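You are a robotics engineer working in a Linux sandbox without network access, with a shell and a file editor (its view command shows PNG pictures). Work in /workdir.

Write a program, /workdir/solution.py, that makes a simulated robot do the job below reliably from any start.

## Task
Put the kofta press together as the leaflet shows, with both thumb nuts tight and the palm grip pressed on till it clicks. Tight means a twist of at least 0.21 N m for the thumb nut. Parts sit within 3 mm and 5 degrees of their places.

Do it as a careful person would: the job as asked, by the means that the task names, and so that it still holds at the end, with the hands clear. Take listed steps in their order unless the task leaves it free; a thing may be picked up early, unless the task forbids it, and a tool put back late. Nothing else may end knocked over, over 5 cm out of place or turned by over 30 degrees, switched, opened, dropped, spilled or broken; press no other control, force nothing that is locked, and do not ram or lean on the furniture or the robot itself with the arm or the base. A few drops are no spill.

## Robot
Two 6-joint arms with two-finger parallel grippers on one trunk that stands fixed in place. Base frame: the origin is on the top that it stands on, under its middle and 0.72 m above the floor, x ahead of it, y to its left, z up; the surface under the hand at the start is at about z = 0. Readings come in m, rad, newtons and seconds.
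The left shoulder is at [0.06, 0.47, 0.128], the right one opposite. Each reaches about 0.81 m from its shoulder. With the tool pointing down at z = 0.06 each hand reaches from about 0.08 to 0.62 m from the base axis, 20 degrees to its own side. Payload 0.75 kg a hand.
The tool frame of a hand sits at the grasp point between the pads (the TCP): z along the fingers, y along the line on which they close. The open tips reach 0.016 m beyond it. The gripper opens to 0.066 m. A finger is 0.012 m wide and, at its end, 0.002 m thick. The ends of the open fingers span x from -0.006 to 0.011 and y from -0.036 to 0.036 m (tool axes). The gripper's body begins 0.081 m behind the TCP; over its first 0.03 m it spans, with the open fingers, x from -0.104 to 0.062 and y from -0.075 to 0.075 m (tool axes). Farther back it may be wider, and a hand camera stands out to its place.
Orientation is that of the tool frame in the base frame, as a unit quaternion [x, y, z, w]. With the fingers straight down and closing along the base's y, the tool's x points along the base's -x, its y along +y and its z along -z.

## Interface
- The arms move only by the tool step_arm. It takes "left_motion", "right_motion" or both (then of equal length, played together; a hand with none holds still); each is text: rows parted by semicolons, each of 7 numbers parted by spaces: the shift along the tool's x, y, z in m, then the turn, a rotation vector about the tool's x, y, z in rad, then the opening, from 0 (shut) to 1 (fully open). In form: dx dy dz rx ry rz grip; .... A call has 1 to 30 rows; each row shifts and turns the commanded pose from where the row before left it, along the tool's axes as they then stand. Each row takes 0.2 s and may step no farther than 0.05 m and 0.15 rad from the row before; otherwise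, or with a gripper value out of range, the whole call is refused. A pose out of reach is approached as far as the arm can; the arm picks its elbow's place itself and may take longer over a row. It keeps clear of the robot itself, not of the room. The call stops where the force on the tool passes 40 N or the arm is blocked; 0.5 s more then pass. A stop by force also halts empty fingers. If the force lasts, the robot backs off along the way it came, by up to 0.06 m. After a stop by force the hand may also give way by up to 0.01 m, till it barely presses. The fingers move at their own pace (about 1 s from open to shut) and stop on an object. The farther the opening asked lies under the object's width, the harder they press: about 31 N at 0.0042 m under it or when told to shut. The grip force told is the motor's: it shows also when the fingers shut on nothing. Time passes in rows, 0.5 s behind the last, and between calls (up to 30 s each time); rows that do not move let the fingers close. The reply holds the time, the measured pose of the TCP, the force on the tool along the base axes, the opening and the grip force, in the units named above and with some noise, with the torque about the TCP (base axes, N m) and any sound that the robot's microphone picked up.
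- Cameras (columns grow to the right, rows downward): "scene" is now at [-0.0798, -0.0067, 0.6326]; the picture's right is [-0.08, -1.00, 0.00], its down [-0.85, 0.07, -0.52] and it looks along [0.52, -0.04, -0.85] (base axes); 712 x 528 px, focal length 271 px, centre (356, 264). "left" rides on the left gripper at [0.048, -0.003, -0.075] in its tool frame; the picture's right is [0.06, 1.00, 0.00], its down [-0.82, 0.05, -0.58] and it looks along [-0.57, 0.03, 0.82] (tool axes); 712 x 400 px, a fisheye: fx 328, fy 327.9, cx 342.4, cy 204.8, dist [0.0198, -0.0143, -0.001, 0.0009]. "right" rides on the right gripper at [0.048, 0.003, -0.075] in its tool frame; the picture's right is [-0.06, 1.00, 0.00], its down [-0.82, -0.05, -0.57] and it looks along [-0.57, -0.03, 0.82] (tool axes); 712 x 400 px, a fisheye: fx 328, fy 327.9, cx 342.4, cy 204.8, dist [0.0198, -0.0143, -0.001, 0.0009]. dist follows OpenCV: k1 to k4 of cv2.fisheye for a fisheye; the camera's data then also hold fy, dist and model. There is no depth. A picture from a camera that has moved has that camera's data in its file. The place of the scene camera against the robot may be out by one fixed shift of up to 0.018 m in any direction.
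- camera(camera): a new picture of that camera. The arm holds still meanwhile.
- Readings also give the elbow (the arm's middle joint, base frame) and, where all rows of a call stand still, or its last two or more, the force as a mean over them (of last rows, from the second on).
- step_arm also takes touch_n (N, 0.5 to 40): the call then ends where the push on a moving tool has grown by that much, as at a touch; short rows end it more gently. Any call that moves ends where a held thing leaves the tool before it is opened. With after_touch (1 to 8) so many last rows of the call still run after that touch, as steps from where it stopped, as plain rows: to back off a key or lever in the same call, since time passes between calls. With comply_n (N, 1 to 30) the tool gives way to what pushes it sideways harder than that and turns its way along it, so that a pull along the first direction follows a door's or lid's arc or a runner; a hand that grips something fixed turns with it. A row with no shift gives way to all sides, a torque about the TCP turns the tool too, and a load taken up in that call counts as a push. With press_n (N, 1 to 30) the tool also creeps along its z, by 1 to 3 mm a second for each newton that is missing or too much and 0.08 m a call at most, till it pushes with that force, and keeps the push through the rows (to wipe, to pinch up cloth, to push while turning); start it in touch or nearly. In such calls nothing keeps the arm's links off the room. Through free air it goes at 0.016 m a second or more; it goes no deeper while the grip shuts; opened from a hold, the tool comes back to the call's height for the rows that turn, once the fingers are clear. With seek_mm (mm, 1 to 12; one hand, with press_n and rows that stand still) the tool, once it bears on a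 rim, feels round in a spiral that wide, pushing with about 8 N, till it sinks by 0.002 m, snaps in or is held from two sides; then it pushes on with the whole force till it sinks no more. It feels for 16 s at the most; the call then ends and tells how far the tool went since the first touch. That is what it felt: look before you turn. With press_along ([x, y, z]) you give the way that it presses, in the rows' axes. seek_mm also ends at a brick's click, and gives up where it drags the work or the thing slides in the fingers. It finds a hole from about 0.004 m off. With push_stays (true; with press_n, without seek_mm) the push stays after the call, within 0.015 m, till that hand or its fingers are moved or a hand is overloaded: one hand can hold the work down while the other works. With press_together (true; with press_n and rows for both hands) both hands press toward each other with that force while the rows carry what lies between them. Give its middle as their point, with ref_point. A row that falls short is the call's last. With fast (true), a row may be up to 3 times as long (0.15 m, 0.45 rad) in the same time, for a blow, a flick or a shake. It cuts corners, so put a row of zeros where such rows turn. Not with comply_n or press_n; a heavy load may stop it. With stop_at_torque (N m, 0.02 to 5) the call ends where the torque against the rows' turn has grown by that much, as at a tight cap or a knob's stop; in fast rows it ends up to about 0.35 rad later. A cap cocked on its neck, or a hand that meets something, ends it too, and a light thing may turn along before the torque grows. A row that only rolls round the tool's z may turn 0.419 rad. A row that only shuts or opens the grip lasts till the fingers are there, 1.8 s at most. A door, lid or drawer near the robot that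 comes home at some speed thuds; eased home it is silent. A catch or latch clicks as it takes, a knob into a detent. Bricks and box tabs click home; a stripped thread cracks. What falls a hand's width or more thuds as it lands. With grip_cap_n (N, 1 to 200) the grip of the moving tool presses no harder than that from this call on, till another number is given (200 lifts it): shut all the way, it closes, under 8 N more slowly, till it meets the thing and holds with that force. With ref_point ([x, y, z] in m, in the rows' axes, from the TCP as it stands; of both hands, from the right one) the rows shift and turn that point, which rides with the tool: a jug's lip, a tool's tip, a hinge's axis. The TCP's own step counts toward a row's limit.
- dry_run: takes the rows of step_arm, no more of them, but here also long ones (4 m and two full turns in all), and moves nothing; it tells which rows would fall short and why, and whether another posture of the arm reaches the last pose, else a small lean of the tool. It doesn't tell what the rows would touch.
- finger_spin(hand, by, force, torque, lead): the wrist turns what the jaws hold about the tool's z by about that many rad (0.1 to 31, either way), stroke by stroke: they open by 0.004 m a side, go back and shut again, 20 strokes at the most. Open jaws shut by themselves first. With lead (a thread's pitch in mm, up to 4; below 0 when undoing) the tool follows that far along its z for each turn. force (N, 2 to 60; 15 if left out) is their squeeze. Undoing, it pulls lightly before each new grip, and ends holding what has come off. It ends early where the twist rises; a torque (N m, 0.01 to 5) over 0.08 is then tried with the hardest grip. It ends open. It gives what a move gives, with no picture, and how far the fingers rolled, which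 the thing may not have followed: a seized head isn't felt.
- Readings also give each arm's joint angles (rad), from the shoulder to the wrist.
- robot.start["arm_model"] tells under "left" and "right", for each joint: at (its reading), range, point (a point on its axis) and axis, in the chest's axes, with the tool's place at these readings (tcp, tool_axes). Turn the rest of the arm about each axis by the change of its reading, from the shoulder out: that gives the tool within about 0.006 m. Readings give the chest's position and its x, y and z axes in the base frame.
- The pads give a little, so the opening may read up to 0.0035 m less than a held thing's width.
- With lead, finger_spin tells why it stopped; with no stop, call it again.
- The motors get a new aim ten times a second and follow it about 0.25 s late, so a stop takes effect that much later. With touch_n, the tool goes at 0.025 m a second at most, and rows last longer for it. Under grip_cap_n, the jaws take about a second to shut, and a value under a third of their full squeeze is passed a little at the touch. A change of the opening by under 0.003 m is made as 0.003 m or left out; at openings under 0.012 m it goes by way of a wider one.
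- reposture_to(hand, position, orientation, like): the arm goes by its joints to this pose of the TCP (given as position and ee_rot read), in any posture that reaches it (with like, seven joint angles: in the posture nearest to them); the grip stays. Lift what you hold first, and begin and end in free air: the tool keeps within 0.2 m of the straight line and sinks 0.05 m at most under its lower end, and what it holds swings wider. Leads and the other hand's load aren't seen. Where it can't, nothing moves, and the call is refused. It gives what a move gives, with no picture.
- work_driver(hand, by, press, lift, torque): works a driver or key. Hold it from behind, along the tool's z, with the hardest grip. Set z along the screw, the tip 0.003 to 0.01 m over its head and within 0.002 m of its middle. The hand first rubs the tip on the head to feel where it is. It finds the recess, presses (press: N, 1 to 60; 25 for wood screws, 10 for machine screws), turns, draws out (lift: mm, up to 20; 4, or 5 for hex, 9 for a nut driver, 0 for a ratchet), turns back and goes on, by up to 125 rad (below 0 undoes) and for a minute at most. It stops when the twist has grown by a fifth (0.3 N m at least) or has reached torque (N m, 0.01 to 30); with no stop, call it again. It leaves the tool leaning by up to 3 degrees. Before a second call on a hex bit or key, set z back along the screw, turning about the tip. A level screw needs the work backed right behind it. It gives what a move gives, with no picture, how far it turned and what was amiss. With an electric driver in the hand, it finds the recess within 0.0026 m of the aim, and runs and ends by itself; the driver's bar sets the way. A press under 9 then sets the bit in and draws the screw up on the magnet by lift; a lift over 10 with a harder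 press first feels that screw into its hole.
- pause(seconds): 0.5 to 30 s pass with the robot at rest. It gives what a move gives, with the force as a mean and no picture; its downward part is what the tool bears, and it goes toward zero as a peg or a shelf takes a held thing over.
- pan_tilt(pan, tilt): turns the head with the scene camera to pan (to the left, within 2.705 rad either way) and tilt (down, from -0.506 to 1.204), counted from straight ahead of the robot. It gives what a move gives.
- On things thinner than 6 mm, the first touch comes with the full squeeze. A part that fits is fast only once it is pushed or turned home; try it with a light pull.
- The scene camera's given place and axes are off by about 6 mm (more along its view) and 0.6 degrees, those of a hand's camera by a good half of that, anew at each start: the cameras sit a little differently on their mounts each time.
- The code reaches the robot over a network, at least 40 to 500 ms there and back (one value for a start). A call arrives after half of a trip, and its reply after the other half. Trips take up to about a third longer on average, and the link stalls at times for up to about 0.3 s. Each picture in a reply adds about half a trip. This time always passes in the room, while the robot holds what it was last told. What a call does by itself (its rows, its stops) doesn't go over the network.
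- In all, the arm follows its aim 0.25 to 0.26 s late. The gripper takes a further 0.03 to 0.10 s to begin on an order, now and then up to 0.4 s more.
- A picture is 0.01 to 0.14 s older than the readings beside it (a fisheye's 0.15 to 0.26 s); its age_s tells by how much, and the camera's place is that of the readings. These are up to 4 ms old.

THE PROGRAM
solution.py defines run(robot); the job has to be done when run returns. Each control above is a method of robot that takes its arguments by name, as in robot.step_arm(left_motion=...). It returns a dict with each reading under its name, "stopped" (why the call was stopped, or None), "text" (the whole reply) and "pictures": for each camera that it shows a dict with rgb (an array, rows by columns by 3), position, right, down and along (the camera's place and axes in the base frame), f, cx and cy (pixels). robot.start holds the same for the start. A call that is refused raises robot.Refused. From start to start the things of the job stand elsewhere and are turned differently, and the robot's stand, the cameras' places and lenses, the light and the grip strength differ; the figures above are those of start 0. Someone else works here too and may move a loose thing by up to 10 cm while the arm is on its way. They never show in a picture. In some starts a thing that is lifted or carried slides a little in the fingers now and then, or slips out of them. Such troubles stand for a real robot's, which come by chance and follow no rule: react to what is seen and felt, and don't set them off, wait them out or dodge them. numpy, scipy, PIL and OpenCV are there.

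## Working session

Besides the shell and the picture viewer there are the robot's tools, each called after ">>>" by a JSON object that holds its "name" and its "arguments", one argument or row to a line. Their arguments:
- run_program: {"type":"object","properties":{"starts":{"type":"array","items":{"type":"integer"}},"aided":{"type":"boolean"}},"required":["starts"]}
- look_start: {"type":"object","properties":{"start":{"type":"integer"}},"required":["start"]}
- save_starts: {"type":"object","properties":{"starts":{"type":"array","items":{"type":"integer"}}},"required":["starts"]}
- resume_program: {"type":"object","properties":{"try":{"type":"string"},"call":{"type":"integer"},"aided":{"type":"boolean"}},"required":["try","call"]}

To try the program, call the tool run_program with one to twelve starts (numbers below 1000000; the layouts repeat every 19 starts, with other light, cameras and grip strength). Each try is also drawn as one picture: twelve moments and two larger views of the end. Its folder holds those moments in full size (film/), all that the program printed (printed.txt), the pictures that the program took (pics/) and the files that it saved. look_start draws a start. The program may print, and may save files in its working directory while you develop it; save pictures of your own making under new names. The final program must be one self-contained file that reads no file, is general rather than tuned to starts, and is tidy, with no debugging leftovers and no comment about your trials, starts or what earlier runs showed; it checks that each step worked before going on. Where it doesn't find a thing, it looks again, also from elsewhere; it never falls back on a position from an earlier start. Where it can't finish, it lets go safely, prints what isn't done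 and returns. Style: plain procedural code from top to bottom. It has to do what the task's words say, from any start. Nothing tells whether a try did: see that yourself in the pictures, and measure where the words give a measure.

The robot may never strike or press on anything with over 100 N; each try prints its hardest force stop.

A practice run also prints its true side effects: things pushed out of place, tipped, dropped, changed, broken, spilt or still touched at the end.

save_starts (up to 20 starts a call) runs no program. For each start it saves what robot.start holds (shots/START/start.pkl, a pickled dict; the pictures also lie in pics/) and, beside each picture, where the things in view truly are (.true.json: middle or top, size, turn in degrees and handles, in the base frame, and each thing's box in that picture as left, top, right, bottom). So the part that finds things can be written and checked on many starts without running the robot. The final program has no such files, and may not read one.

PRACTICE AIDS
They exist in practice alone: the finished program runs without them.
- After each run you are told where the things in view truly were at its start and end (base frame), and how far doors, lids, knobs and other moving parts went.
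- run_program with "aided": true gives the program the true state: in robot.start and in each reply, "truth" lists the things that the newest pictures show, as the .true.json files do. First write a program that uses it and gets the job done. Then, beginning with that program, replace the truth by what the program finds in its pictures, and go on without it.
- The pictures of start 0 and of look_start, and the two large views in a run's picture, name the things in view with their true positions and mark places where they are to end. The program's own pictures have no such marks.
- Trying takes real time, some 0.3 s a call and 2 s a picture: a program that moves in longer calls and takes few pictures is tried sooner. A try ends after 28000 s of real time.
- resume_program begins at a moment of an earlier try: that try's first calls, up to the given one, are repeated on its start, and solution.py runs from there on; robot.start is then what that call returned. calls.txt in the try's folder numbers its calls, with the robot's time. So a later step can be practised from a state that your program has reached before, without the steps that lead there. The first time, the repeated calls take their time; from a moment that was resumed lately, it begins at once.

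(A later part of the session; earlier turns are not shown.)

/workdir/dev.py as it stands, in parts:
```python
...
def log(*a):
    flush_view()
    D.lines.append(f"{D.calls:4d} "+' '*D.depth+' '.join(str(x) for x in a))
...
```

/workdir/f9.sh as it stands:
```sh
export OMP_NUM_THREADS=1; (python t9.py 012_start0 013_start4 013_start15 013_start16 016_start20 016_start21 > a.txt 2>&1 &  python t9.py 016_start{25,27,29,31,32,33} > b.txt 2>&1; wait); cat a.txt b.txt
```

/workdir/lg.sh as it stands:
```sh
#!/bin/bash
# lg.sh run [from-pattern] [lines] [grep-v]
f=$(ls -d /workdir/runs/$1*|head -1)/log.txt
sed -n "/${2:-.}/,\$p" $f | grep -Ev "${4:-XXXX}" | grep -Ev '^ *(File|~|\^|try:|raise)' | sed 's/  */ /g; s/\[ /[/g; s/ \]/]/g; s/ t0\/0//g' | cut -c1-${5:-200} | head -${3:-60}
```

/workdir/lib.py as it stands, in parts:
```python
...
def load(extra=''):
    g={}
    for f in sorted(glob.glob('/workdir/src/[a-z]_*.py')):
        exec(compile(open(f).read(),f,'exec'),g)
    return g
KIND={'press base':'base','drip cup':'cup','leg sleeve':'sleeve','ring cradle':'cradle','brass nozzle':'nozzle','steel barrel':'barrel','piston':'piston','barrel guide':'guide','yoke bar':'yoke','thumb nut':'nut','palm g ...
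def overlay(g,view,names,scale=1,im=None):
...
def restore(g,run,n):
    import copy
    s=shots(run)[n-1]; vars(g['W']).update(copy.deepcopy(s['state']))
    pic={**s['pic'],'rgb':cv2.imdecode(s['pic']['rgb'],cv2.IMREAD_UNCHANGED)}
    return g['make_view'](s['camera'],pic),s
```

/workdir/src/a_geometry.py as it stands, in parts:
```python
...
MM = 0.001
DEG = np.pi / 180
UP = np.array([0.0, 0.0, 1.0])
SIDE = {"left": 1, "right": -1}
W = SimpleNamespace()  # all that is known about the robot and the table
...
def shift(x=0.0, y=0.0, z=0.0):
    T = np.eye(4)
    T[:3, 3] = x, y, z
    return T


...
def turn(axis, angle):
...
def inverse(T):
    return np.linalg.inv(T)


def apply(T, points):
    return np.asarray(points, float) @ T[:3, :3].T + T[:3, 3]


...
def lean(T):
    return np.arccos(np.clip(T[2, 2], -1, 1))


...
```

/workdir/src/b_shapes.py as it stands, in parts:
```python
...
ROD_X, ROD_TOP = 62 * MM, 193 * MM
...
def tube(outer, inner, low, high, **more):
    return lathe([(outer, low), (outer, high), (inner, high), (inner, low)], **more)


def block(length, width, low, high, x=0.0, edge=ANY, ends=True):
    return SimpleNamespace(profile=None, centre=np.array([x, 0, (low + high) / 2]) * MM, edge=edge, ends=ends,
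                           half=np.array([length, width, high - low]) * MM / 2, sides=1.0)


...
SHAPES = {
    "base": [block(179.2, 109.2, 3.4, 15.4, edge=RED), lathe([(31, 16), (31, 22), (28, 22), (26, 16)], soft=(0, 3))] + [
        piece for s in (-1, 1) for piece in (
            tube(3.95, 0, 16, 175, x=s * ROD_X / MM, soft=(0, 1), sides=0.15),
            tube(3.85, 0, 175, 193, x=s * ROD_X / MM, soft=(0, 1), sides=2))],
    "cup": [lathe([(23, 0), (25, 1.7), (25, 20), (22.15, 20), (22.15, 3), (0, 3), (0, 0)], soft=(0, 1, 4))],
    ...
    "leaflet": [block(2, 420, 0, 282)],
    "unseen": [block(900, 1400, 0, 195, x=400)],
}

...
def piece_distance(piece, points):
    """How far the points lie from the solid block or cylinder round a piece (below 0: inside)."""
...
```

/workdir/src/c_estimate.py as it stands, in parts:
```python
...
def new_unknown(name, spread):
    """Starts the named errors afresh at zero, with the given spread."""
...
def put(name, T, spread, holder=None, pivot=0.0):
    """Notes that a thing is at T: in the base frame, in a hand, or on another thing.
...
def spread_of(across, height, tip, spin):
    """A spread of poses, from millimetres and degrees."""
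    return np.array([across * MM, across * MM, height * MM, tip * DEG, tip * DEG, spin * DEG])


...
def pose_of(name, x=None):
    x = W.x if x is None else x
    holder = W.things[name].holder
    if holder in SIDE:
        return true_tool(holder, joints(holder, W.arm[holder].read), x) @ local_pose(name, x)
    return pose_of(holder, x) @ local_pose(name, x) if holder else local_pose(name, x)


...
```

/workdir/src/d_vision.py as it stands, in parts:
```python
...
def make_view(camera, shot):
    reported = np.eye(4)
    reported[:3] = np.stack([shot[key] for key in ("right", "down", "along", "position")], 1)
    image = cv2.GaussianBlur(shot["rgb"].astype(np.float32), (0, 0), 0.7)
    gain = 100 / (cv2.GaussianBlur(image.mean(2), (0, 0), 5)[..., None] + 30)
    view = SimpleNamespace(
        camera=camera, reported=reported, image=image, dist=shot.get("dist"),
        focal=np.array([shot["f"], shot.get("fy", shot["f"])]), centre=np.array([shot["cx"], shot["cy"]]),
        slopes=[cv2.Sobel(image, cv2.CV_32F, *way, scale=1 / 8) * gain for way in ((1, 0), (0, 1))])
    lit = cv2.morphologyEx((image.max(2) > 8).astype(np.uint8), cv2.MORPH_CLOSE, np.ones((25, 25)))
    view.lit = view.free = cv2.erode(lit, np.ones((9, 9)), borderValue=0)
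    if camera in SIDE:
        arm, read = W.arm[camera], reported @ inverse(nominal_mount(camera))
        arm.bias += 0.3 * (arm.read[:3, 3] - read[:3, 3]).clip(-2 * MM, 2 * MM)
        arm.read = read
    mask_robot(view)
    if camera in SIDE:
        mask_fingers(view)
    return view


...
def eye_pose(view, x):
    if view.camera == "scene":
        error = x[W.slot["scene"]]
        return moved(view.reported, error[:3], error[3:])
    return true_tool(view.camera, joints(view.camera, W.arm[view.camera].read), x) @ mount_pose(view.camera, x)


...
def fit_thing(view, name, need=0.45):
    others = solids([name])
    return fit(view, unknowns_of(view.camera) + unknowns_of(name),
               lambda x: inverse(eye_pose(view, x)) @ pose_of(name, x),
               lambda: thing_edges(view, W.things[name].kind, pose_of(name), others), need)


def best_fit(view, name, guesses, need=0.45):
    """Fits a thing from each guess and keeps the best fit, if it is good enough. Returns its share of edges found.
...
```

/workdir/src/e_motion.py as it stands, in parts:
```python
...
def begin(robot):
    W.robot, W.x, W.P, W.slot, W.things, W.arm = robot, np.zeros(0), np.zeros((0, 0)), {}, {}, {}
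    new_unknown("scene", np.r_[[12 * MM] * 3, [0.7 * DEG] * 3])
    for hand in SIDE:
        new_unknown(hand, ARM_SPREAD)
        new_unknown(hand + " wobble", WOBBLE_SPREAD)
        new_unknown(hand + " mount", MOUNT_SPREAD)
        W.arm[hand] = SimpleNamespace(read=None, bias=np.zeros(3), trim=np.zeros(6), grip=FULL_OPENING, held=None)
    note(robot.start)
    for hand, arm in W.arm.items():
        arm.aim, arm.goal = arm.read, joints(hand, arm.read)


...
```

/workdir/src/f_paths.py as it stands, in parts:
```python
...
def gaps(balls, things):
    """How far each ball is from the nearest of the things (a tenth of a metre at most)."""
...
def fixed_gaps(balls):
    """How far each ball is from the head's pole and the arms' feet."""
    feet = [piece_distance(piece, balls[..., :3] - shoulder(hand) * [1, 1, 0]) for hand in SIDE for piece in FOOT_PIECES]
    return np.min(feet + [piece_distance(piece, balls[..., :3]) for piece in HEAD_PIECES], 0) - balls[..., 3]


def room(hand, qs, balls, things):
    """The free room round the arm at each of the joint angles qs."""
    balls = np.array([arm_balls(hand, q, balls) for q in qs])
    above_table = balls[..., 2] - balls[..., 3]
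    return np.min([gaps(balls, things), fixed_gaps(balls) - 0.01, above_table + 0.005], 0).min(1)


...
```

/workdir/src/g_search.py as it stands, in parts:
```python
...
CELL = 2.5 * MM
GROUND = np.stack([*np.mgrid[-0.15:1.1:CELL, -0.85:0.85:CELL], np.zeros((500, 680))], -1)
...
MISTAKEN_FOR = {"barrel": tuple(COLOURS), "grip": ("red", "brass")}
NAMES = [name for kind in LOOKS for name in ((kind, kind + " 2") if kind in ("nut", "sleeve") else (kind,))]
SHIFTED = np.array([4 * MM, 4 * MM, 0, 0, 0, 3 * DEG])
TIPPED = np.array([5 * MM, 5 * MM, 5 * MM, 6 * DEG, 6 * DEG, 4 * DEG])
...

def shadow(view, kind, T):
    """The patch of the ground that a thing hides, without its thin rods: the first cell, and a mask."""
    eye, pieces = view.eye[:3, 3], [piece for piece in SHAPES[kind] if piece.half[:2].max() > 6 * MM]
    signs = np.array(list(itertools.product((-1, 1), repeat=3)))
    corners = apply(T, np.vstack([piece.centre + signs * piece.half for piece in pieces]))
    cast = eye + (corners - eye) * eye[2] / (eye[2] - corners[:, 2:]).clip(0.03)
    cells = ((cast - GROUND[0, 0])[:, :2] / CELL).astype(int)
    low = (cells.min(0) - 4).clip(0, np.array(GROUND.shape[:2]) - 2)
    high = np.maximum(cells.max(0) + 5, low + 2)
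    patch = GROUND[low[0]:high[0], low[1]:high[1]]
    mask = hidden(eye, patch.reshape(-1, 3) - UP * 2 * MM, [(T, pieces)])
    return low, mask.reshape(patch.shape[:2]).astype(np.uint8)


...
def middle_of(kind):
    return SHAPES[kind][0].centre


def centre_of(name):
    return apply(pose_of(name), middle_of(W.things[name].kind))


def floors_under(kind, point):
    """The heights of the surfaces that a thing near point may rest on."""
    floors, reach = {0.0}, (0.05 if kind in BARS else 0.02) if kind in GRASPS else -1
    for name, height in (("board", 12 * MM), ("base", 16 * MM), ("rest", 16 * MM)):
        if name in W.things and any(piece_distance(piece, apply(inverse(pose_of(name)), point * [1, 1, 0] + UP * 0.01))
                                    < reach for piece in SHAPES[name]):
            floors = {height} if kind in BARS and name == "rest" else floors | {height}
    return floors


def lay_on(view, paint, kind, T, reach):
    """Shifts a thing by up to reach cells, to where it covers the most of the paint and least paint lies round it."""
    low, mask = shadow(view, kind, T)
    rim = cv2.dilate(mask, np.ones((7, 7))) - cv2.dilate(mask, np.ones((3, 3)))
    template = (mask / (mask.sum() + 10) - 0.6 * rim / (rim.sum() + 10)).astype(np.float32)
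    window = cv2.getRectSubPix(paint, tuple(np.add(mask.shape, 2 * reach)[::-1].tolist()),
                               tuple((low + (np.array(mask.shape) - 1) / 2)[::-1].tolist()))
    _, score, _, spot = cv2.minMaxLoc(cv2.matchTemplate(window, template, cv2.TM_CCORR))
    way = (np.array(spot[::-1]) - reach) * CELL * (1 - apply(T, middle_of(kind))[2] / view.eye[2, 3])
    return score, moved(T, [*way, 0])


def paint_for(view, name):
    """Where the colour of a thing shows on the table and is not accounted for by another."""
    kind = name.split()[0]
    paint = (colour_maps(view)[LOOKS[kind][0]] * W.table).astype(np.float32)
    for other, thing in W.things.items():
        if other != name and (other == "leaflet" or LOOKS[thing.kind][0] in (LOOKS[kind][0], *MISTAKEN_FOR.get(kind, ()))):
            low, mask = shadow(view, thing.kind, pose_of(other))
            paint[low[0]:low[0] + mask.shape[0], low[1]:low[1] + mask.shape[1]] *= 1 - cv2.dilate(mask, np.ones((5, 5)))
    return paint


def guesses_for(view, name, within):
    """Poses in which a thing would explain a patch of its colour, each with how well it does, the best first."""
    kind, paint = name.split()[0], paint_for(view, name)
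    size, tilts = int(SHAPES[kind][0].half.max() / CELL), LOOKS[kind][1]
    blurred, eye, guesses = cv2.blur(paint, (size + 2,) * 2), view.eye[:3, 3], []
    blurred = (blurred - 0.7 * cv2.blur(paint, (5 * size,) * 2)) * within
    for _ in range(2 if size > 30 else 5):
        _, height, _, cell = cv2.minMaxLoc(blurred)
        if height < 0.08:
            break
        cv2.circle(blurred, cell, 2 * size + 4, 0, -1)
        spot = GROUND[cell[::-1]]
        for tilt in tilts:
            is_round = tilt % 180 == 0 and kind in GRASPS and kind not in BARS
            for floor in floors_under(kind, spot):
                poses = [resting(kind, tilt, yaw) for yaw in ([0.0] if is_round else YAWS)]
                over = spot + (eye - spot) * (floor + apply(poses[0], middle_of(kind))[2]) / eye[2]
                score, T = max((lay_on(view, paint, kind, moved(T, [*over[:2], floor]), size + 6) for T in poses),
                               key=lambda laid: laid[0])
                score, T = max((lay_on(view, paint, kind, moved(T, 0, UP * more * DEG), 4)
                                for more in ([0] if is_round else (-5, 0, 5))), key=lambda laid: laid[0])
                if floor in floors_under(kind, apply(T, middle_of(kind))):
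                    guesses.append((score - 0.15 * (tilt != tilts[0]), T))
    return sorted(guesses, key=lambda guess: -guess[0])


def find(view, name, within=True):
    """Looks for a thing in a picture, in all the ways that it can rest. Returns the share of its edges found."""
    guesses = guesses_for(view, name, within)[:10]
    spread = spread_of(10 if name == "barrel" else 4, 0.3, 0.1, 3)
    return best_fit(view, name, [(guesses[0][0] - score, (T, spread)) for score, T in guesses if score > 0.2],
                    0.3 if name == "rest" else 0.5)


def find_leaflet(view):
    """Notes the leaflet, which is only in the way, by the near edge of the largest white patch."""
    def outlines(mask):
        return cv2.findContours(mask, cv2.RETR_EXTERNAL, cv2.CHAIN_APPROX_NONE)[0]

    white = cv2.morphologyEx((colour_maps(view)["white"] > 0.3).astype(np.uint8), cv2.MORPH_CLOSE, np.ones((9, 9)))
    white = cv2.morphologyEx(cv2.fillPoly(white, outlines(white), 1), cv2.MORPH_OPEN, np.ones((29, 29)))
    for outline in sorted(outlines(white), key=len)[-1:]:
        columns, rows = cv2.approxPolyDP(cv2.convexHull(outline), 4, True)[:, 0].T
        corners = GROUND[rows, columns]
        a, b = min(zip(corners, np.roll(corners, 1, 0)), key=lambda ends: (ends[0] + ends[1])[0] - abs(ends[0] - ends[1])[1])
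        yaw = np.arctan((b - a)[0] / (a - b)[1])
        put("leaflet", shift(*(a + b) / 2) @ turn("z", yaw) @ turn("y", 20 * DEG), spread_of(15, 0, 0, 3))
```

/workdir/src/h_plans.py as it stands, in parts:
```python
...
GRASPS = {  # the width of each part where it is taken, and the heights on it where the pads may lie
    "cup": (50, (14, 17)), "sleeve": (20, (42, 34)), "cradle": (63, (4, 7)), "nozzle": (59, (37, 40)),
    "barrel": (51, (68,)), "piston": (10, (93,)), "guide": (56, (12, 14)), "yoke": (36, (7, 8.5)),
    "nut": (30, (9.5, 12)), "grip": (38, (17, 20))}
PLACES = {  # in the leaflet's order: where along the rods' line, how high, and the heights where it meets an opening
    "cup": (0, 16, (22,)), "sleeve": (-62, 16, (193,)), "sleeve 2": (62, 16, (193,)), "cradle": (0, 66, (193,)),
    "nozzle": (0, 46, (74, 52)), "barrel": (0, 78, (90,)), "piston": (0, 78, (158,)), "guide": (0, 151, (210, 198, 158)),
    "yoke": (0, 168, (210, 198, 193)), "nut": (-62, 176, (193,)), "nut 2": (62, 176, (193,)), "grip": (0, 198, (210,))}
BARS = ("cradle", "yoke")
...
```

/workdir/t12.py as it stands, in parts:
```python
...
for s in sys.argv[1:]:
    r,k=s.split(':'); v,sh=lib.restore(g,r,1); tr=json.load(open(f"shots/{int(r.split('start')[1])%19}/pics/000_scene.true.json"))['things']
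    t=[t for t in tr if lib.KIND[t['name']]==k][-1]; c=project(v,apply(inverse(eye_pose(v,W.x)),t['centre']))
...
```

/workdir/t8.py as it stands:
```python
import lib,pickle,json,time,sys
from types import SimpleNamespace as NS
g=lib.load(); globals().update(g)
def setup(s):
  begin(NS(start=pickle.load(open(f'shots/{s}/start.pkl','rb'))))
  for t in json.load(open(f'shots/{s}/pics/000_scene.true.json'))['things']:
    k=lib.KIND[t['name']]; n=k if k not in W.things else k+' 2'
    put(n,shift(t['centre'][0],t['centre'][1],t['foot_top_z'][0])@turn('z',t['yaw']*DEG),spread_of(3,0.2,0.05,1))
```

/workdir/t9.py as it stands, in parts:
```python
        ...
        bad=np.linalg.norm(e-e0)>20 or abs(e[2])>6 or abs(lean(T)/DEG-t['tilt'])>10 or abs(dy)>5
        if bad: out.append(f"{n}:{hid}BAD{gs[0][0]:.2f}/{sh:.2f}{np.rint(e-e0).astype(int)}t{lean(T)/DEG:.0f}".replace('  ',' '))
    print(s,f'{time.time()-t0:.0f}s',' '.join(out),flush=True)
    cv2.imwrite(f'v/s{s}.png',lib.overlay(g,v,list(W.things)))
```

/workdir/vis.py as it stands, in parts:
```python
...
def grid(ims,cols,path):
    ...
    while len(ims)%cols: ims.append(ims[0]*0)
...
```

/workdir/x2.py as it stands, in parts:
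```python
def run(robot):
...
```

View /workdir/v/a.png

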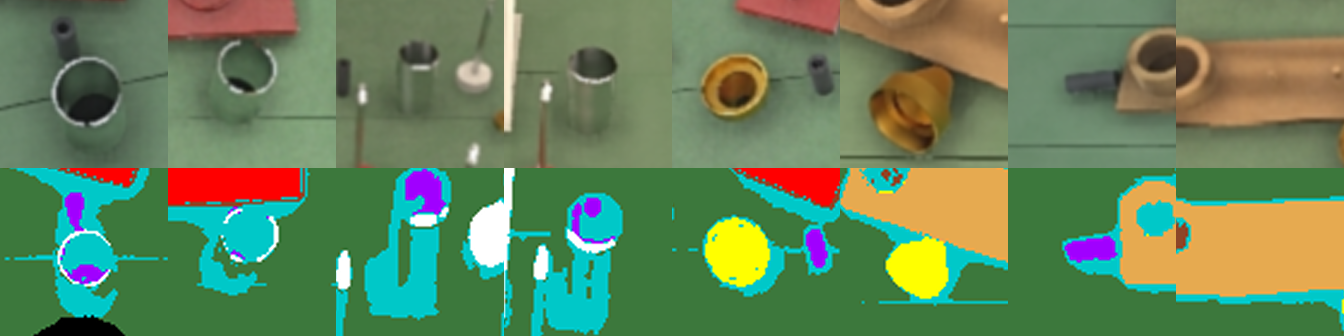

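```bash
cd /workdir; python - <<'E'
p='src/b_shapes.py'; s=open(p).read()
s=s.replace('''    "unseen": [block(900, 1400, 0, 195, x=400)],
''','')
open(p,'w').write(s)
p='src/f_paths.py'; s=open(p).read()
s=s.replace("above_table = balls[..., 2] - balls[..., 3]\n    return np.min([gaps(balls, things), fixed_gaps(balls) - 0.01, above_table + 0.005], 0).min(1)",
"over_unknown = balls[..., 2] - balls[..., 3] - W.unknown_height\n    return np.min([gaps(balls, things), fixed_gaps(balls) - 0.01, over_unknown + 0.005], 0).min(1)")
open(p,'w').write(s)
p='src/e_motion.py'; s=open(p).read()
s=s.replace('''    new_unknown("scene"''','''    W.unknown_height = ROD_TOP  # how high the things that haven't been made out yet may stand
    new_unknown("scene"''')
open(p,'w').write(s)
p='src/g_search.py'; s=open(p).read()
s=s.replace('''def shadow(view, kind, T):
    """The patch of the ground that a thing hides, without its thin rods: the first cell, and a mask."""
    eye, pieces = view.eye[:3, 3], [piece for piece in SHAPES[kind] if piece.half[:2].max() > 6 * MM]
''','''def shadow(view, pieces, T):
    """The patch of the ground that the pieces of a thing hide, without its thin rods: the first cell, and a mask."""
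    eye, pieces = view.eye[:3, 3], [piece for piece in pieces if piece.half[:2].max() > 6 * MM]
''')
s=s.replace('''    low, mask = shadow(view, kind, T)
''','''    low, mask = shadow(view, [BARREL_MOUTH] if kind == "barrel" and lean(T) < 0.1 else SHAPES[kind], T)
''')
s=s.replace("shadow(view, thing.kind, pose_of(other))","shadow(view, SHAPES[thing.kind], pose_of(other))")
s=s.replace('''NAMES = [''','''BARREL_MOUTH = tube(25.5, 0, 79, 80)  # the barrel's wall mirrors the table
NAMES = [''')
s=s.replace('''    way = (np.array(spot[::-1]) - reach) * CELL * (1 - apply(T, middle_of(kind))[2] / view.eye[2, 3])
''','''    way = (np.array(spot[::-1]) - reach) * CELL * (1 - apply(T, pieces[0].centre)[2] / view.eye[2, 3])
''').replace('''    low, mask = shadow(view, [BARREL_MOUTH] if kind == "barrel" and lean(T) < 0.1 else SHAPES[kind], T)
''','''    pieces = [BARREL_MOUTH] if kind == "barrel" and lean(T) < 0.1 else SHAPES[kind]
    low, mask = shadow(view, pieces, T)
''')
s=s.replace("size + 6) for T in poses","size + 12) for T in poses")
a=s.index('def find('); b=s.index('def find_leaflet')
s=s[:a]+'''def find(view, name, within=True, need=0.55):
    """Looks for a thing in a picture, in all the ways that it can rest. Returns the share of its edges found.

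    Where its edges don't show but its colour does, it is noted there, roughly.
    """
    guesses = [guess for guess in guesses_for(view, name, within)[:10] if guess[0] > 0.2]
    share = best_fit(view, name, [(guesses[0][0] - score, (T, spread_of(5, 0.3, 0.1, 3))) for score, T in guesses], need)
    if not share and guesses and guesses[0][0] > 0.3:
        put(name, guesses[0][1], spread_of(8, 0.3, 0.1, 5))
        return 0.01
    return share


'''+s[b:]
open(p,'w').write(s)
s=open('t9.py').read()
s=s.replace("        if bad: out","        if not bad and sh<0.6: out.append(f'{n}:{gs[0][0]:.2f}/{sh:.2f}')\n        if bad: out")
open('t9.py','w').write(s)
E
sed -i 's/012_start0/011_start0/' f9.sh; bash f9.sh
```

```text
011_start0 8s L[10. -2.]y2 rest:0.38/0.01 sleeve:BAD0.61/0.96[ 8  8 -12]t0
013_start4 9s L[-1. 17.]y0 rest:0.42/0.01 nozzle:BAD0.93/0.84[14 2 -1]t57
013_start15 8s L[-19.  -2.]y-1 rest:0.49/0.01
013_start16 11s L[-23.   1.]y-1 rest:0.51/0.01
016_start20 9s L[18. 14.]y0 rest:0.44/0.01
016_start21 7s L[4. 9.]y-0 rest:0.49/0.56
016_start25 10s L[-11.  19.]y0 rest:0.39/0.01
016_start27 9s L[-9. -5.]y-1 rest:0.48/0.01
016_start29 7s L[16.  7.]y1 board:0.86/0.01 rest:0.42/0.01
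016_start31 8s L[ 4. -9.]y0 rest:0.38/0.01
016_start32 8s L[4. 1.]y0 rest:0.39/0.01 sleeve 2:BAD0.33/0.01[ 5 -5 16]t0 barrel:0.72/0.58
016_start33 12s L[-3.  0.]y1 rest:0.50/0.01 nozzle:BAD0.83/0.01[-5 -3 1]t0
```

```bash
cd /workdir; python - <<'E'
p='src/g_search.py'; s=open(p).read()
a=s.index('def floors_under'); b=s.index('def lay_on')
s=s[:a]+'''def floors_under(kind, point, doubt):
    """The heights of the surfaces that a thing may rest on when its middle is within doubt of point."""
    floors = {0.0}
    for name, height in (("board", 12 * MM), ("base", 16 * MM), ("rest", 16 * MM)):
        if name in W.things and kind in GRASPS:
            spot = apply(inverse(pose_of(name)), point * [1, 1, 0] + UP * 8 * MM)
            gap = min(piece_distance(piece, spot) for piece in SHAPES[name]) - (40 * MM if kind in BARS else 0)
            floors |= {height} if gap < doubt else set()
            floors -= {0.0} if gap < 10 * MM - doubt and (name == "rest") == (kind in BARS) else set()
    return floors


'''+s[b:]
s=s.replace("for floor in floors_under(kind, spot):","for floor in floors_under(kind, spot, 0.06):").replace("floors_under(kind, apply(T, middle_of(kind))):","floors_under(kind, apply(T, middle_of(kind)), 5 * MM):")
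a=s.index('def find('); b=s.index('def find_leaflet')
s=s[:a]+'''def find(view, name, within=True, need=0.55):
    """Looks for a thing where it was, then in all the ways that it can rest. Returns the share of its edges found.

    Where its edges don't show but its colour does, it is noted there, roughly.
    """
    known = [(0.0, SHIFTED)] if name in W.things else []
    share = best_fit(view, name, known, 0.8)
    if not share:
        guesses = [guess for guess in guesses_for(view, name, within)[:10] if guess[0] > 0.2]
        share = best_fit(view, name, known + [(guesses[0][0] - score, (T, spread_of(5, 0.3, 0.1, 3)))
                                              for score, T in guesses], need)
        if not share and guesses and guesses[0][0] > 0.3:
            put(name, guesses[0][1], spread_of(8, 0.3, 0.1, 5))
            share = 0.01
        if view.camera in SIDE and name in PLACES and 0 < share < 0.8:
            share = best_fit(view, name, [(0.0, TIPPED)], max(need, share + 0.08)) or share
    return share


def around(view, point, radius):
    """The cells of the ground that a thing within radius of point may hide."""
    eye = eye_pose(view, W.x)[:3, 3]
    scale = eye[2] / max(0.03, eye[2] - point[2])
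    return np.linalg.norm(GROUND - eye - (point - eye) * scale, axis=-1) < radius * scale


'''+s[b:]
open(p,'w').write(s)
E
cat > t13.py <<'E'
"""hand-camera finder test: t13.py run.. (thing removed, searched near its place)"""
exec(open('t8.py').read())
import glob
HALF=dict(base=96.5,cup=10,sleeve=25,cradle=4,nozzle=22,barrel=40,piston=66,guide=8.5,yoke=4,nut=7,grip=13.5,rest=8,board=22,leaflet=132)
for r in sys.argv[1:]:
    out=[]; t0=time.time(); tr=json.load(open(f"shots/{int(r.split('start')[1])%19}/pics/000_scene.true.json"))['things']
    for l in open(f'runs/{r}/log.txt'):
        if 'INSPECT' not in l: continue
        w=l.split(); n=' '.join(w[2:-1]); i=int(w[-1]); k=w[2]
        v,sh=lib.restore(g,r,i); fit_thing(v,'base'); p=centre_of(n); del W.things[n]
        s=find(v,n,around(v,p,0.12))
        if not s: out.append(f'{n}#{i}:MISS'); continue
        T=pose_of(n); c=apply(T,[0,0,HALF[k]*MM]); t=min([t for t in tr if lib.KIND[t['name']]==k],key=lambda t:np.linalg.norm(c-t['centre'])); e=(c-t['centre'])/MM
        bad=np.linalg.norm(e)>20 or abs(e[2])>3 or abs(lean(T)/DEG-t['tilt'])>3
        out.append(f"{n}#{i}:BAD{s:.2f}{np.rint(e).astype(int)}t{lean(T)/DEG:.0f}/{t['tilt']}".replace('  ',' ') if bad else f'{n}#{i}:{s:.2f}' if s<0.75 else '')
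        cv2.imwrite(f'v/h{r[-2:]}_{i}.png',lib.overlay(g,v,[n]))
    print(r,f'{time.time()-t0:.0f}s',' '.join(filter(None,out)),flush=True)
E
cat > f13.sh <<'E'
export OMP_NUM_THREADS=1; (python t13.py 016_start{20,21,25,27} > a.txt 2>&1 &  python t13.py 016_start{29,31,32,33} > b.txt 2>&1; wait); cat a.txt b.txt
E
bash f13.sh
```

```text
016_start20 13s grip#11:0.69 sleeve 2#16:0.71 sleeve#17:0.75 cradle#18:0.75 nozzle#19:BAD0.75[-1 -1 -1]t0/7
016_start21 10s guide#9:0.70 grip#11:0.70 barrel#12:0.70 piston#13:0.65 sleeve 2#14:0.71 cradle#19:0.73
016_start25 11s guide#11:0.71 grip#16:BAD0.75[-2 3 2]t6/0 cradle#18:BAD0.01[ 8 -4 -16]t0/0 sleeve 2#20:0.69
016_start27 11s guide#10:0.01 grip#11:0.67 sleeve 2#17:0.67 cradle#19:BAD0.01[ 9 -8 -16]t0/0 yoke#20:BAD0.01[ 9 -4 -16]t0/0
016_start29 14s guide#9:0.69 barrel#14:0.58 grip#17:BAD0.73[-4 3 3]t3/0 yoke#18:BAD0.01[ 6 -1 -16]t0/0 cradle#19:BAD0.01[ 5 -5 -16]t0/0 sleeve#20:0.66
016_start31 12s guide#9:0.64 grip#11:0.67 barrel#12:0.70 sleeve 2#16:0.67 cradle#17:0.66 sleeve#18:0.01
016_start32 11s guide#9:0.72 barrel#11:0.71 piston#12:0.75 sleeve#17:0.67 cradle#18:BAD0.01[ 8 -3 -16]t0/0 yoke#19:BAD0.01[ 9 -1 -16]t0/0 sleeve 2#20:BAD0.56[ 4 -1 -2]t96/90
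016_start33 14s guide#10:0.74 barrel#15:0.01 sleeve 2#17:BAD0.85[ 0 -4 -7]t2/0 yoke#19:BAD0.01[ 7 -2 -16]t0/0 sleeve#21:0.71
```

```bash
cd /workdir; python - <<'E'
s=open('t13.py').read()
s=s.replace("fit_thing(v,'base'); p=","fit_thing(v,'base'); [put(lib.KIND[t['name']],shift(*t['centre'][:2])@turn('z',t['yaw']*DEG),spread_of(5,.2,.1,1)) for t in tr if lib.KIND[t['name']] in ('rest','board') and lib.KIND[t['name']] not in W.things]; p=")
open('t13.py','w').write(s)
import cv2,vis
ims=[cv2.resize(cv2.imread(f'v/h{n}.png')[90:250,260:420],None,fx=2,fy=2,interpolation=cv2.INTER_CUBIC) for n in ('27_10','31_18','33_15','20_19','29_14','32_20','25_16','31_9')]
vis.grid(ims,4,'v/a.png')
E
```

```text
(no output)
```

View /workdir/v/a.png

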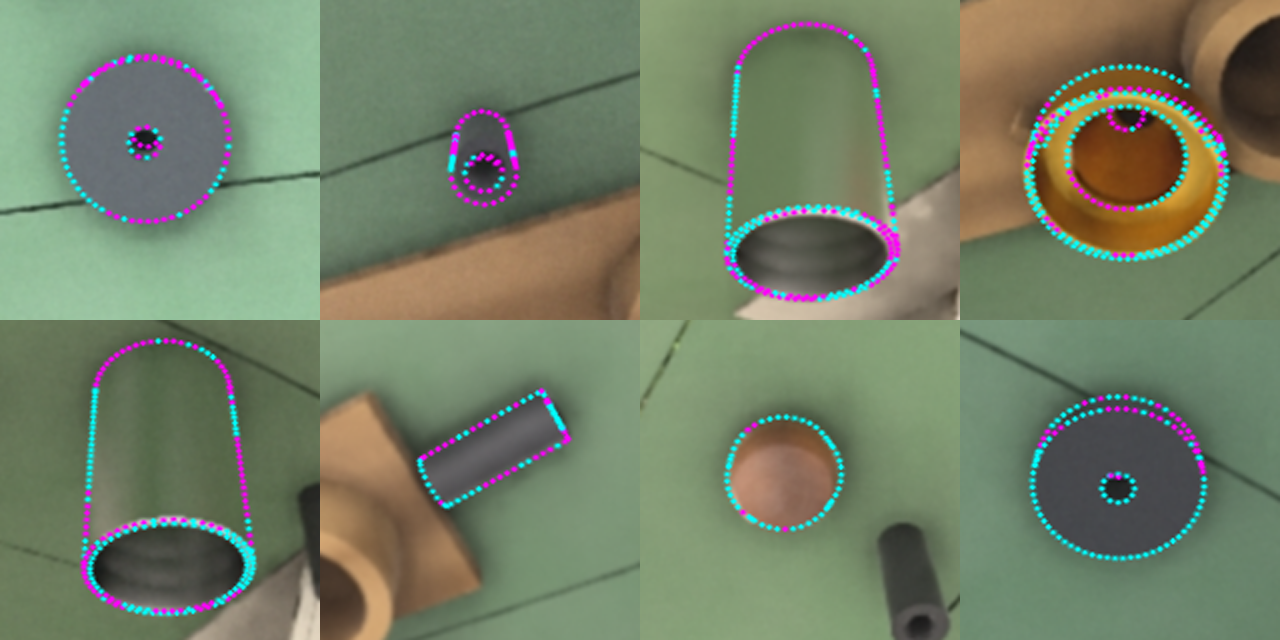

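```bash
cd /workdir; python - <<'E'
p='src/d_vision.py'; s=open(p).read()
s=s.replace('''    gain = 100 / (cv2.GaussianBlur(image.mean(2), (0, 0), 5)[..., None] + 30)
''','''    grey = image.mean(2)
    gain = 100 / (cv2.GaussianBlur(grey, (0, 0), 5)[..., None] + 30)
    vivid = 2 * image - grey[..., None]  # shadows change the brightness, outlines change the hue too
''').replace("slopes=[cv2.Sobel(image,","slopes=[cv2.Sobel(vivid,")
open(p,'w').write(s)
p='src/g_search.py'; s=open(p).read()
s=s.replace('''0 < share < 0.8:
            share = best_fit(view, name, [(0.0, TIPPED)], max(need, share + 0.08)) or share''','''0 < share < 0.6:
            share = best_fit(view, name, [(0.0, TIPPED)], 0.72) or share''')
open(p,'w').write(s)
E
bash f13.sh; bash f9.sh
```

```text
016_start20 12s sleeve 2#16:0.75 sleeve#17:0.71 nozzle#19:BAD0.76[-1 -1 -1]t0/7
016_start21 10s barrel#12:0.71 piston#13:0.67 sleeve 2#14:0.74 cradle#19:0.72
016_start25 7s cradle#18:0.74
016_start27 10s guide#10:0.67 sleeve 2#17:0.72 cradle#19:0.71
016_start29 11s barrel#14:0.59 cradle#19:0.68 sleeve#20:0.69
016_start31 10s guide#9:0.70 barrel#12:0.71 sleeve 2#16:0.69 cradle#17:0.67 sleeve#18:0.62
016_start32 11s barrel#11:0.72 sleeve#17:0.70 cradle#18:0.70 sleeve 2#20:0.63
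016_start33 12s barrel#15:0.01 sleeve#21:0.74
011_start0 11s L[10. -2.]y2 rest:0.38/0.01
013_start4 9s L[-1. 17.]y0 rest:0.42/0.01
013_start15 8s L[-19.  -2.]y-1 rest:0.49/0.01
013_start16 10s L[-23.   1.]y-1 rest:0.51/0.01
016_start20 8s L[18. 14.]y0 rest:0.44/0.01
016_start21 8s L[4. 9.]y-0 rest:0.49/0.56
016_start25 12s L[-11.  19.]y0 rest:0.39/0.01 sleeve 2:BAD0.49/0.85[ 9  9 -15]t90
016_start27 9s L[-9. -5.]y-1 rest:0.48/0.01
016_start29 7s L[16.  7.]y1 board:0.86/0.01 rest:0.42/0.01
016_start31 9s L[ 4. -9.]y0 rest:0.38/0.01
016_start32 10s L[4. 1.]y0 rest:0.39/0.01 sleeve 2:BAD0.33/0.01[ 6 -5 16]t0 barrel:0.72/0.58
016_start33 9s L[-3.  0.]y1 rest:0.50/0.01
```

```bash
cd /workdir; grep -Ev "pic |steer|grip " runs/015_start15/log.txt | sed 's/  */ /g; s/\[ /[/g' | cut -c1-210 | awk 'NR<8 || NR>14' | head -48; ./lg.sh 013_start4 "PICK guide" 60 "pic|travel" 130 | tail -32
```

```text
 2 q6 0.054 aim 0.053 tq [-0.17, 0.03, 0.02] F [4.4 7. 2.3] open 0.027 sq 33.6 t 726.4 [(0.183, 130.0, [0.281, -0.038])]
 4 stroke 0 None q6 2.695 aim 2.700 tq [0.18, -0.03, 0.0] F [2.2 2.4 -8.5] open 0.0273 sq 13.6 t 729.1 [-0.1 -0.4 -6.3 -0.2 0.2 0. ] [(0.183, -23.0, [0.281, -0.038])]
 10 q6 -2.702 aim -2.704 tq [0.07, 0.04, -0.02] F [0. 2.1 0.3] open 0.0281 sq 9.5 t 739.1
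 12 stroke 1 None q6 2.696 aim 2.698 tq [-0.05, 0.17, 0.03] F [1.6 4. -0.2] open 0.0278 sq 9.8 t 744.4 [0. 0. -5.1 -0. -0.1 -0. ] [(0.182, 25.0, [0.281, -0.038])]
 17 q6 -2.689 aim -2.689 tq [-0.08, 0.02, 0.01] F [-1. -1.4 -0.6] open 0.0286 sq 9.5 t 753.4
 19 stroke 2 None q6 2.693 aim 2.700 tq [-0.14, 0.09, 0.1] F [-0.1 -0.6 -0.3] open 0.0278 sq 9.9 t 757.7 [0.1 -0. -5.5 0.1 0. -0. ] [(0.181, 71.0, [0.281, -0.038])]
 24 q6 -2.695 aim -2.696 tq [-0.11, 0.09, 0.04] F [2.9 4.9 2.5] open 0.0289 sq 9.3 t 766.6
 58 q6 -2.701 aim -2.699 tq [0.06, 0.01, -0.01] F [1.8 3.8 0.6] open 0.0286 sq 10.1 t 826.2
 60 stroke 7 None q6 2.695 aim 2.702 tq [-0.02, 0.07, 0.04] F [1.9 4.7 0.3] open 0.0283 sq 10.0 t 830.6 [0.4 -0. -0.1 -0.1 -0. -0. ] [(0.175, -15.0, [0.281, -0.038])]
 65 q6 -2.696 aim -2.695 tq [-0.03, 0.11, 0.01] F [1.1 2.6 4. ] open 0.0294 sq 10.2 t 839.5
 67 stroke 8 None q6 2.692 aim 2.701 tq [-0.08, 0.03, 0.05] F [1.9 1.4 -0.2] open 0.0294 sq 10.0 t 843.9 [0.2 0.1 0.9 -0. 0.2 0. ] [(0.174, 36.0, [0.281, -0.038])]
 73 q6 -2.693 aim -2.693 tq [0.13, -0.03, -0.02] F [-2.5 -5. -0.1] open 0.0294 sq 10.2 t 853.7
 75 stroke 9 None q6 2.689 aim 2.700 tq [0.0, -0.01, 0.01] F [-4.6 -10. -0.2] open 0.0273 sq 9.5 t 859.6 [0. 2.9 1.9 0.8 -0.3 0. ] [(0.173, 110.0, [0.281, -0.038])]
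 82 q6 -2.691 aim -2.695 tq [0.03, 0.07, 0.03] F [-1. -2.4 0.5] open 0.0278 sq 9.8 t 870.4
 83 >> step_arm stopped in row 19 (right hand): the torque grew by the amount asked; the commanded pose is now the measured one ['stopped in row 19 (right hand): the torque grew by the amount asked; the command
 84 stroke 10 stopped in row 19 (right hand): the torque grew by the amount asked; the commanded pose is now the measured one q6 2.565 aim 2.565 tq [-0.07, 0.04, -0.03] F [3.1 5.3 5.1] open 0.0283 sq 11.6 t 874
 85 rest q6 2.565 aim 2.565 tq [-0.06, 0.09, -0.04] F [2.8 6. 4.8] open 0.0281 sq 11.6 t 876.0
 87 open q6 -0.992 aim -0.992 tq [-0.06, 0.01, 0.01] F [0.9 2.2 1. ] open 0.0403 sq 0.1 t 880.3
 89 q6 -0.998 aim -0.992 tq [0.1, 0.05, -0.01] F [-0.2 -0.7 -0.3] open 0.0283 sq 33.3 t 881.7 [(0.172, 176.0, [0.281, -0.038])]
 90 None q6 -0.956 aim -0.942 tq [0.03, 0.06, 0.05] F [-2.5 -3.8 0.6] open 0.0283 sq 33.3 t 883.4 
 91 None q6 -0.907 aim -0.892 tq [0.18, -0.15, 0.04] F [-2. -2.9 0. ] open 0.0281 sq 32.6 t 884.9 
 93 None q6 -0.851 aim -0.842 tq [0.16, -0.05, 0.05] F [-2. -4.3 -0.4] open 0.0268 sq 33.1 t 886.5 [(0.172, 177.0, [0.281, -0.038])]
 94 None q6 -0.805 aim -0.792 tq [0.27, -0.3, -0.01] F [-3.4 -5.4 -0.2] open 0.0268 sq 33.3 t 888.1 
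 95 None q6 -0.778 aim -0.742 tq [0.06, -0.14, 0.25] F [-1.5 -4.3 -0.2] open 0.0268 sq 33.4 t 889.7 
 97 None q6 -0.752 aim -0.692 tq [0.0, -0.11, 0.39] F [-0.2 -2.3 0.5] open 0.0268 sq 32.9 t 891.3 [(0.172, 173.0, [0.281, -0.038])]
 98 None q6 -0.721 aim -0.642 tq [0.1, -0.13, 0.58] F [-1.6 -3.2 -1.4] open 0.027 sq 33.3 t 893.0 
 99 None q6 -0.677 aim -0.592 tq [0.05, -0.05, 0.63] F [-0.8 -2.7 0.7] open 0.0273 sq 32.8 t 894.5 
 101 None q6 -0.617 aim -0.542 tq [0.1, -0.13, 0.58] F [-1.1 -3.9 0.2] open 0.0278 sq 32.8 t 896.1 [(0.172, 173.0, [0.281, -0.038])]
 102 None q6 -0.572 aim -0.492 tq [-0.1, 0.0, 0.58] F [0.8 -0.7 2.5] open 0.0281 sq 32.9 t 897.8 
 103 None q6 -0.412 aim -0.342 tq [-0.04, 0.06, 0.54] F [0.1 -6.3 4.6] open 0.0286 sq 33.0 t 899.3 
 105 None q6 -0.232 aim -0.192 tq [-0.04, -0.01, 0.24] F [-6.9 -14.9 -0.6] open 0.0273 sq 33.0 t 900.9 [(0.172, 173.0, [0.281, -0.038])]
 106 None q6 -0.099 aim -0.042 tq [-0.18, 0.27, 0.45] F [-3.7 -9. 7.4] open 0.0265 sq 32.7 t 902.6 
 107 None q6 0.055 aim 0.108 tq [-0.1, -0.08, 0.4] F [-7.5 -9.2 0.8] open 0.0265 sq 32.8 t 904.2 
 109 None q6 0.218 aim 0.258 tq [0.12, 0.15, 0.3] F [-10. -10.9 -0.8] open 0.026 sq 32.5 t 905.7 [(0.172, 166.0, [0.266, -0.026])]
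 110 None q6 0.279 aim 0.408 tq [-0.07, 0.15, 1.07] F [-7.1 -6.7 2.6] open 0.026 sq 33.9 t 907.4 
 112 q6 0.394 aim 0.408 tq [-0.07, 0.08, 0.09] F [-4.6 -1.6 -2. ] open 0.0403 sq 1.3 t 908.6 [(0.172, 165.0, [0.263, -0.024])]
 112 END cpu 5.548484182 real 450.49878430366516
 362 PICK guide right tilt 56 q=[0.3 0.8 1.3 0.4 1.9 -2.7] cpu 81 real 823
 366 steer z=34.5 miss [0.2 -1.1 3.1 -0.3 -0.4 -0.1] trim [-4 -6 -11 -2 7 2] Fz -2.6
 367 steer z=30.5 miss [-0.3 -1. 1.7 -0.3 -0.4 0.2] trim [-4 -10 -8 -6 6 2] Fz -2.7
 369 steer z=28.3 miss [-0.3 0.6 1.1 -0.3 -0.4 0.2] trim [-3 -13 -7 -8 4 4] Fz -3.0
 370 steer z=22.7 miss [-0.3 -0.7 0.2 0.2 0.3 -0.1] trim [-4 -12 -6 -7 5 3] Fz -1.8
 371 steer z=20.5 miss [-0.2 0.1 -0.3 -0.1 0.1 -0.2] trim [-4 -12 -5 -6 5 4] Fz -2.3
 372 grip 0 -> 53.3 25.7N
 373 steer z=66.1 miss [-0.1 0.6 4.2 0.3 -0.3 0.1] trim [-4 -12 -5 -6 5 4] Fz -3.1
 374 SET_DOWN right
 377 steer z=243.0 miss [-0.6 0.8 3.7 0.7 0.2 0.2] trim [-6 -4 -11 8 4 -2] Fz 2.1
 378 steer z=239.0 miss [0.2 0.4 1.8 0.4 0.2 -0.] trim [-7 -4 -12 12 4 -3] Fz 0.9
 380 steer z=237.0 miss [0.6 0.2 1. 0. 0.1 -0.2] trim [-7 -3 -14 11 5 1] Fz 1.6
 382 steer z=227.0 miss [0.2 0.4 0.3 -0.1 -0.1 0.] trim [-7 -3 -14 11 5 1] Fz 1.4
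 383 steer z=223.0 miss [0.4 0.7 -0. -0. -0.3 0.] trim [-7 -3 -14 11 5 1] Fz 1.4
 384 steer z=219.0 miss [-0.1 0.6 -2.9 -0.3 -0.1 0.1] trim [-7 -3 -14 11 5 1] Fz 1.4
 385 steer z=215.0 miss [-0.8 0.4 -3.9 -0.4 0.1 0.3] trim [-7 -3 -14 11 5 1] Fz 0.6
 386 steer z=211.0 miss [-1. -0.2 -5. -0.5 0.2 0.1] trim [-7 -3 -14 11 5 1] Fz 1.3
 387 steer z=199.0 miss [-0.8 -0.8 -4.1 -0.7 0.1 0.1] trim [-6 -2 -13 7 6 3] Fz 3.5
 388 steer z=187.0 miss [-0.7 -2.9 -15.6 -2.1 0.2 0.2] trim [-6 0 -10 4 7 5] Fz 10.6
 390 >> step_arm None ['the right tool went since the first touch: [-0.0004, 0.0026, -0.0049]']
 391 after seek [-0.3 -5.7 -10.8 -1.6 0.3 1.8]
 391 TROUBLE the guide is stuck
 391 Traceback (most recent call last):
 set_down(plan[1], places)
<run_path>.Trouble: the guide is stuck

 391 END cpu 86.94763557399999 real 964.4277856349945
```

```bash
cd /workdir; grep -h -i "heard" runs/013*/log.txt | cut -c1-160 | sort | uniq -c | head; grep -A3 -E "grip [1-9][0-9]* ->" runs/013_start15/log.txt | grep " pic " | sed 's/  */ /g; s/\[ /[/g; s/e\[[^]]*\]//g' | cut -c1-150; grep -B9 -A3 heard runs/013_start15/log.txt | grep push | tail -4 | sed 's/  */ /g' | cut -c1-160; python -c "
import pickle; print(list(pickle.load(open('shots/0/start.pkl','rb'))))"
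```

```text
      1  520  >> step_arm None ['heard: snap']
 64 pic 17 right base:0.80  t0/0; cup:0.87  t0/0 L[-0.5 0.5 0.4 -0.2 0. 0. ];
 104 pic 25 right base:0.79  t0/0; sleeve:0.87  t1/0 L[0. 0.2 0.5 0.5 -0.1 0. ];
 147 pic 33 left base:0.77  t0/0; sleeve 2:0.84  t2/0 L[-0.9 -1.9 -0.6 -1.2 1.2 -0. ];
 185 pic 41 left base:0.75  t0/0; cradle:0.80  t1/0 L[-0.2 -0. 0.9 -0.4 -0.2 -0. ];
 219 pic 49 left base:0.83  t0/0; nozzle:0.82  t0/0 L[-0.4 -0.2 -0.3 0. -0. -0. ];
 248 pic 57 left base:0.81  t0/0; barrel:0.85  t0/0 L[-0.1 -0.5 0.2 0.1 -0.2 0. ];
 299 pic 65 right base:0.72  t0/0; piston:0.75  t0/0 L[0.7 -1. 1.2 0.1 0. 0. ];
 337 pic 75 right base:0.79  t0/0; guide:0.93  t0/0 L[2.1 -0.6 0.3 0.1 0.3 -0. ];
 383 pic 89 left base:0.83  t0/0; yoke:0.76  t0/0 L[0. 0.1 0.8 -0.3 -0.2 0.2];
 422 pic 101 right base:0.78  t0/0; nut:0.86  t0/0 L[0.6 -0.1 3.4 -0.1 0.3 -0. ];
 453 pic 109 right base:0.70  t0/0; nut 2:0.82  t0/0;
 490 pic 120 left base:0.60  t0/0; nut 2:0.78  t1/0 L[0.3 0.9 4.9 -0. -0.7 -0. ];
 530 pic 128 left base:0.61  t0/0; grip:0.71  t1/0 L[1.5 0.7 -0.6 -0.4 -0.5 -0. ];
 517 push 0.012612654371550389 [-0.6 -0.2 -5.8 1.1 0.7 -0.3] [ -1.3 -0.7 -11.7 1. 0.5 0. ] [-2. 3.5 13.3]
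 518 push -0.035472266347726794 [-0.4 -0.1 -6. 1. 0.6 -0.2] [ -1.5 -0.7 -15.3 1.4 0.8 0. ] [-2.9 6.8 12.8]
 519 push -0.1846832578806714 [-0.6 -0.2 -5.9 0.9 0.6 -0.3] [ -1.7 -0.8 -18.8 1.7 1. 0. ] [-3.3 8.1 13.8]
 520 push -1.117872642446463 [-0.3 -0.2 -5.1 1. 0.5 -0.3] [ -1.9 -0.9 -21.8 2.1 1.2 0. ] [-3.3 8.6 16.2]
['stopped', 'text', 'clock', 'left_position', 'left_ee_rot', 'left_force', 'left_torque', 'left_grip_width', 'left_grasp_force', 'left_joint angles', 'left_elbow', 'right_position', 'right_ee_rot', 'right_force', 'right_torque', 'right_grip_width', 'right_grasp_force', 'right_joint angles', 'right_elbow', 'chest position', 'chest axes', 'head pan, tilt', 'pictures', 'arm_model']
```

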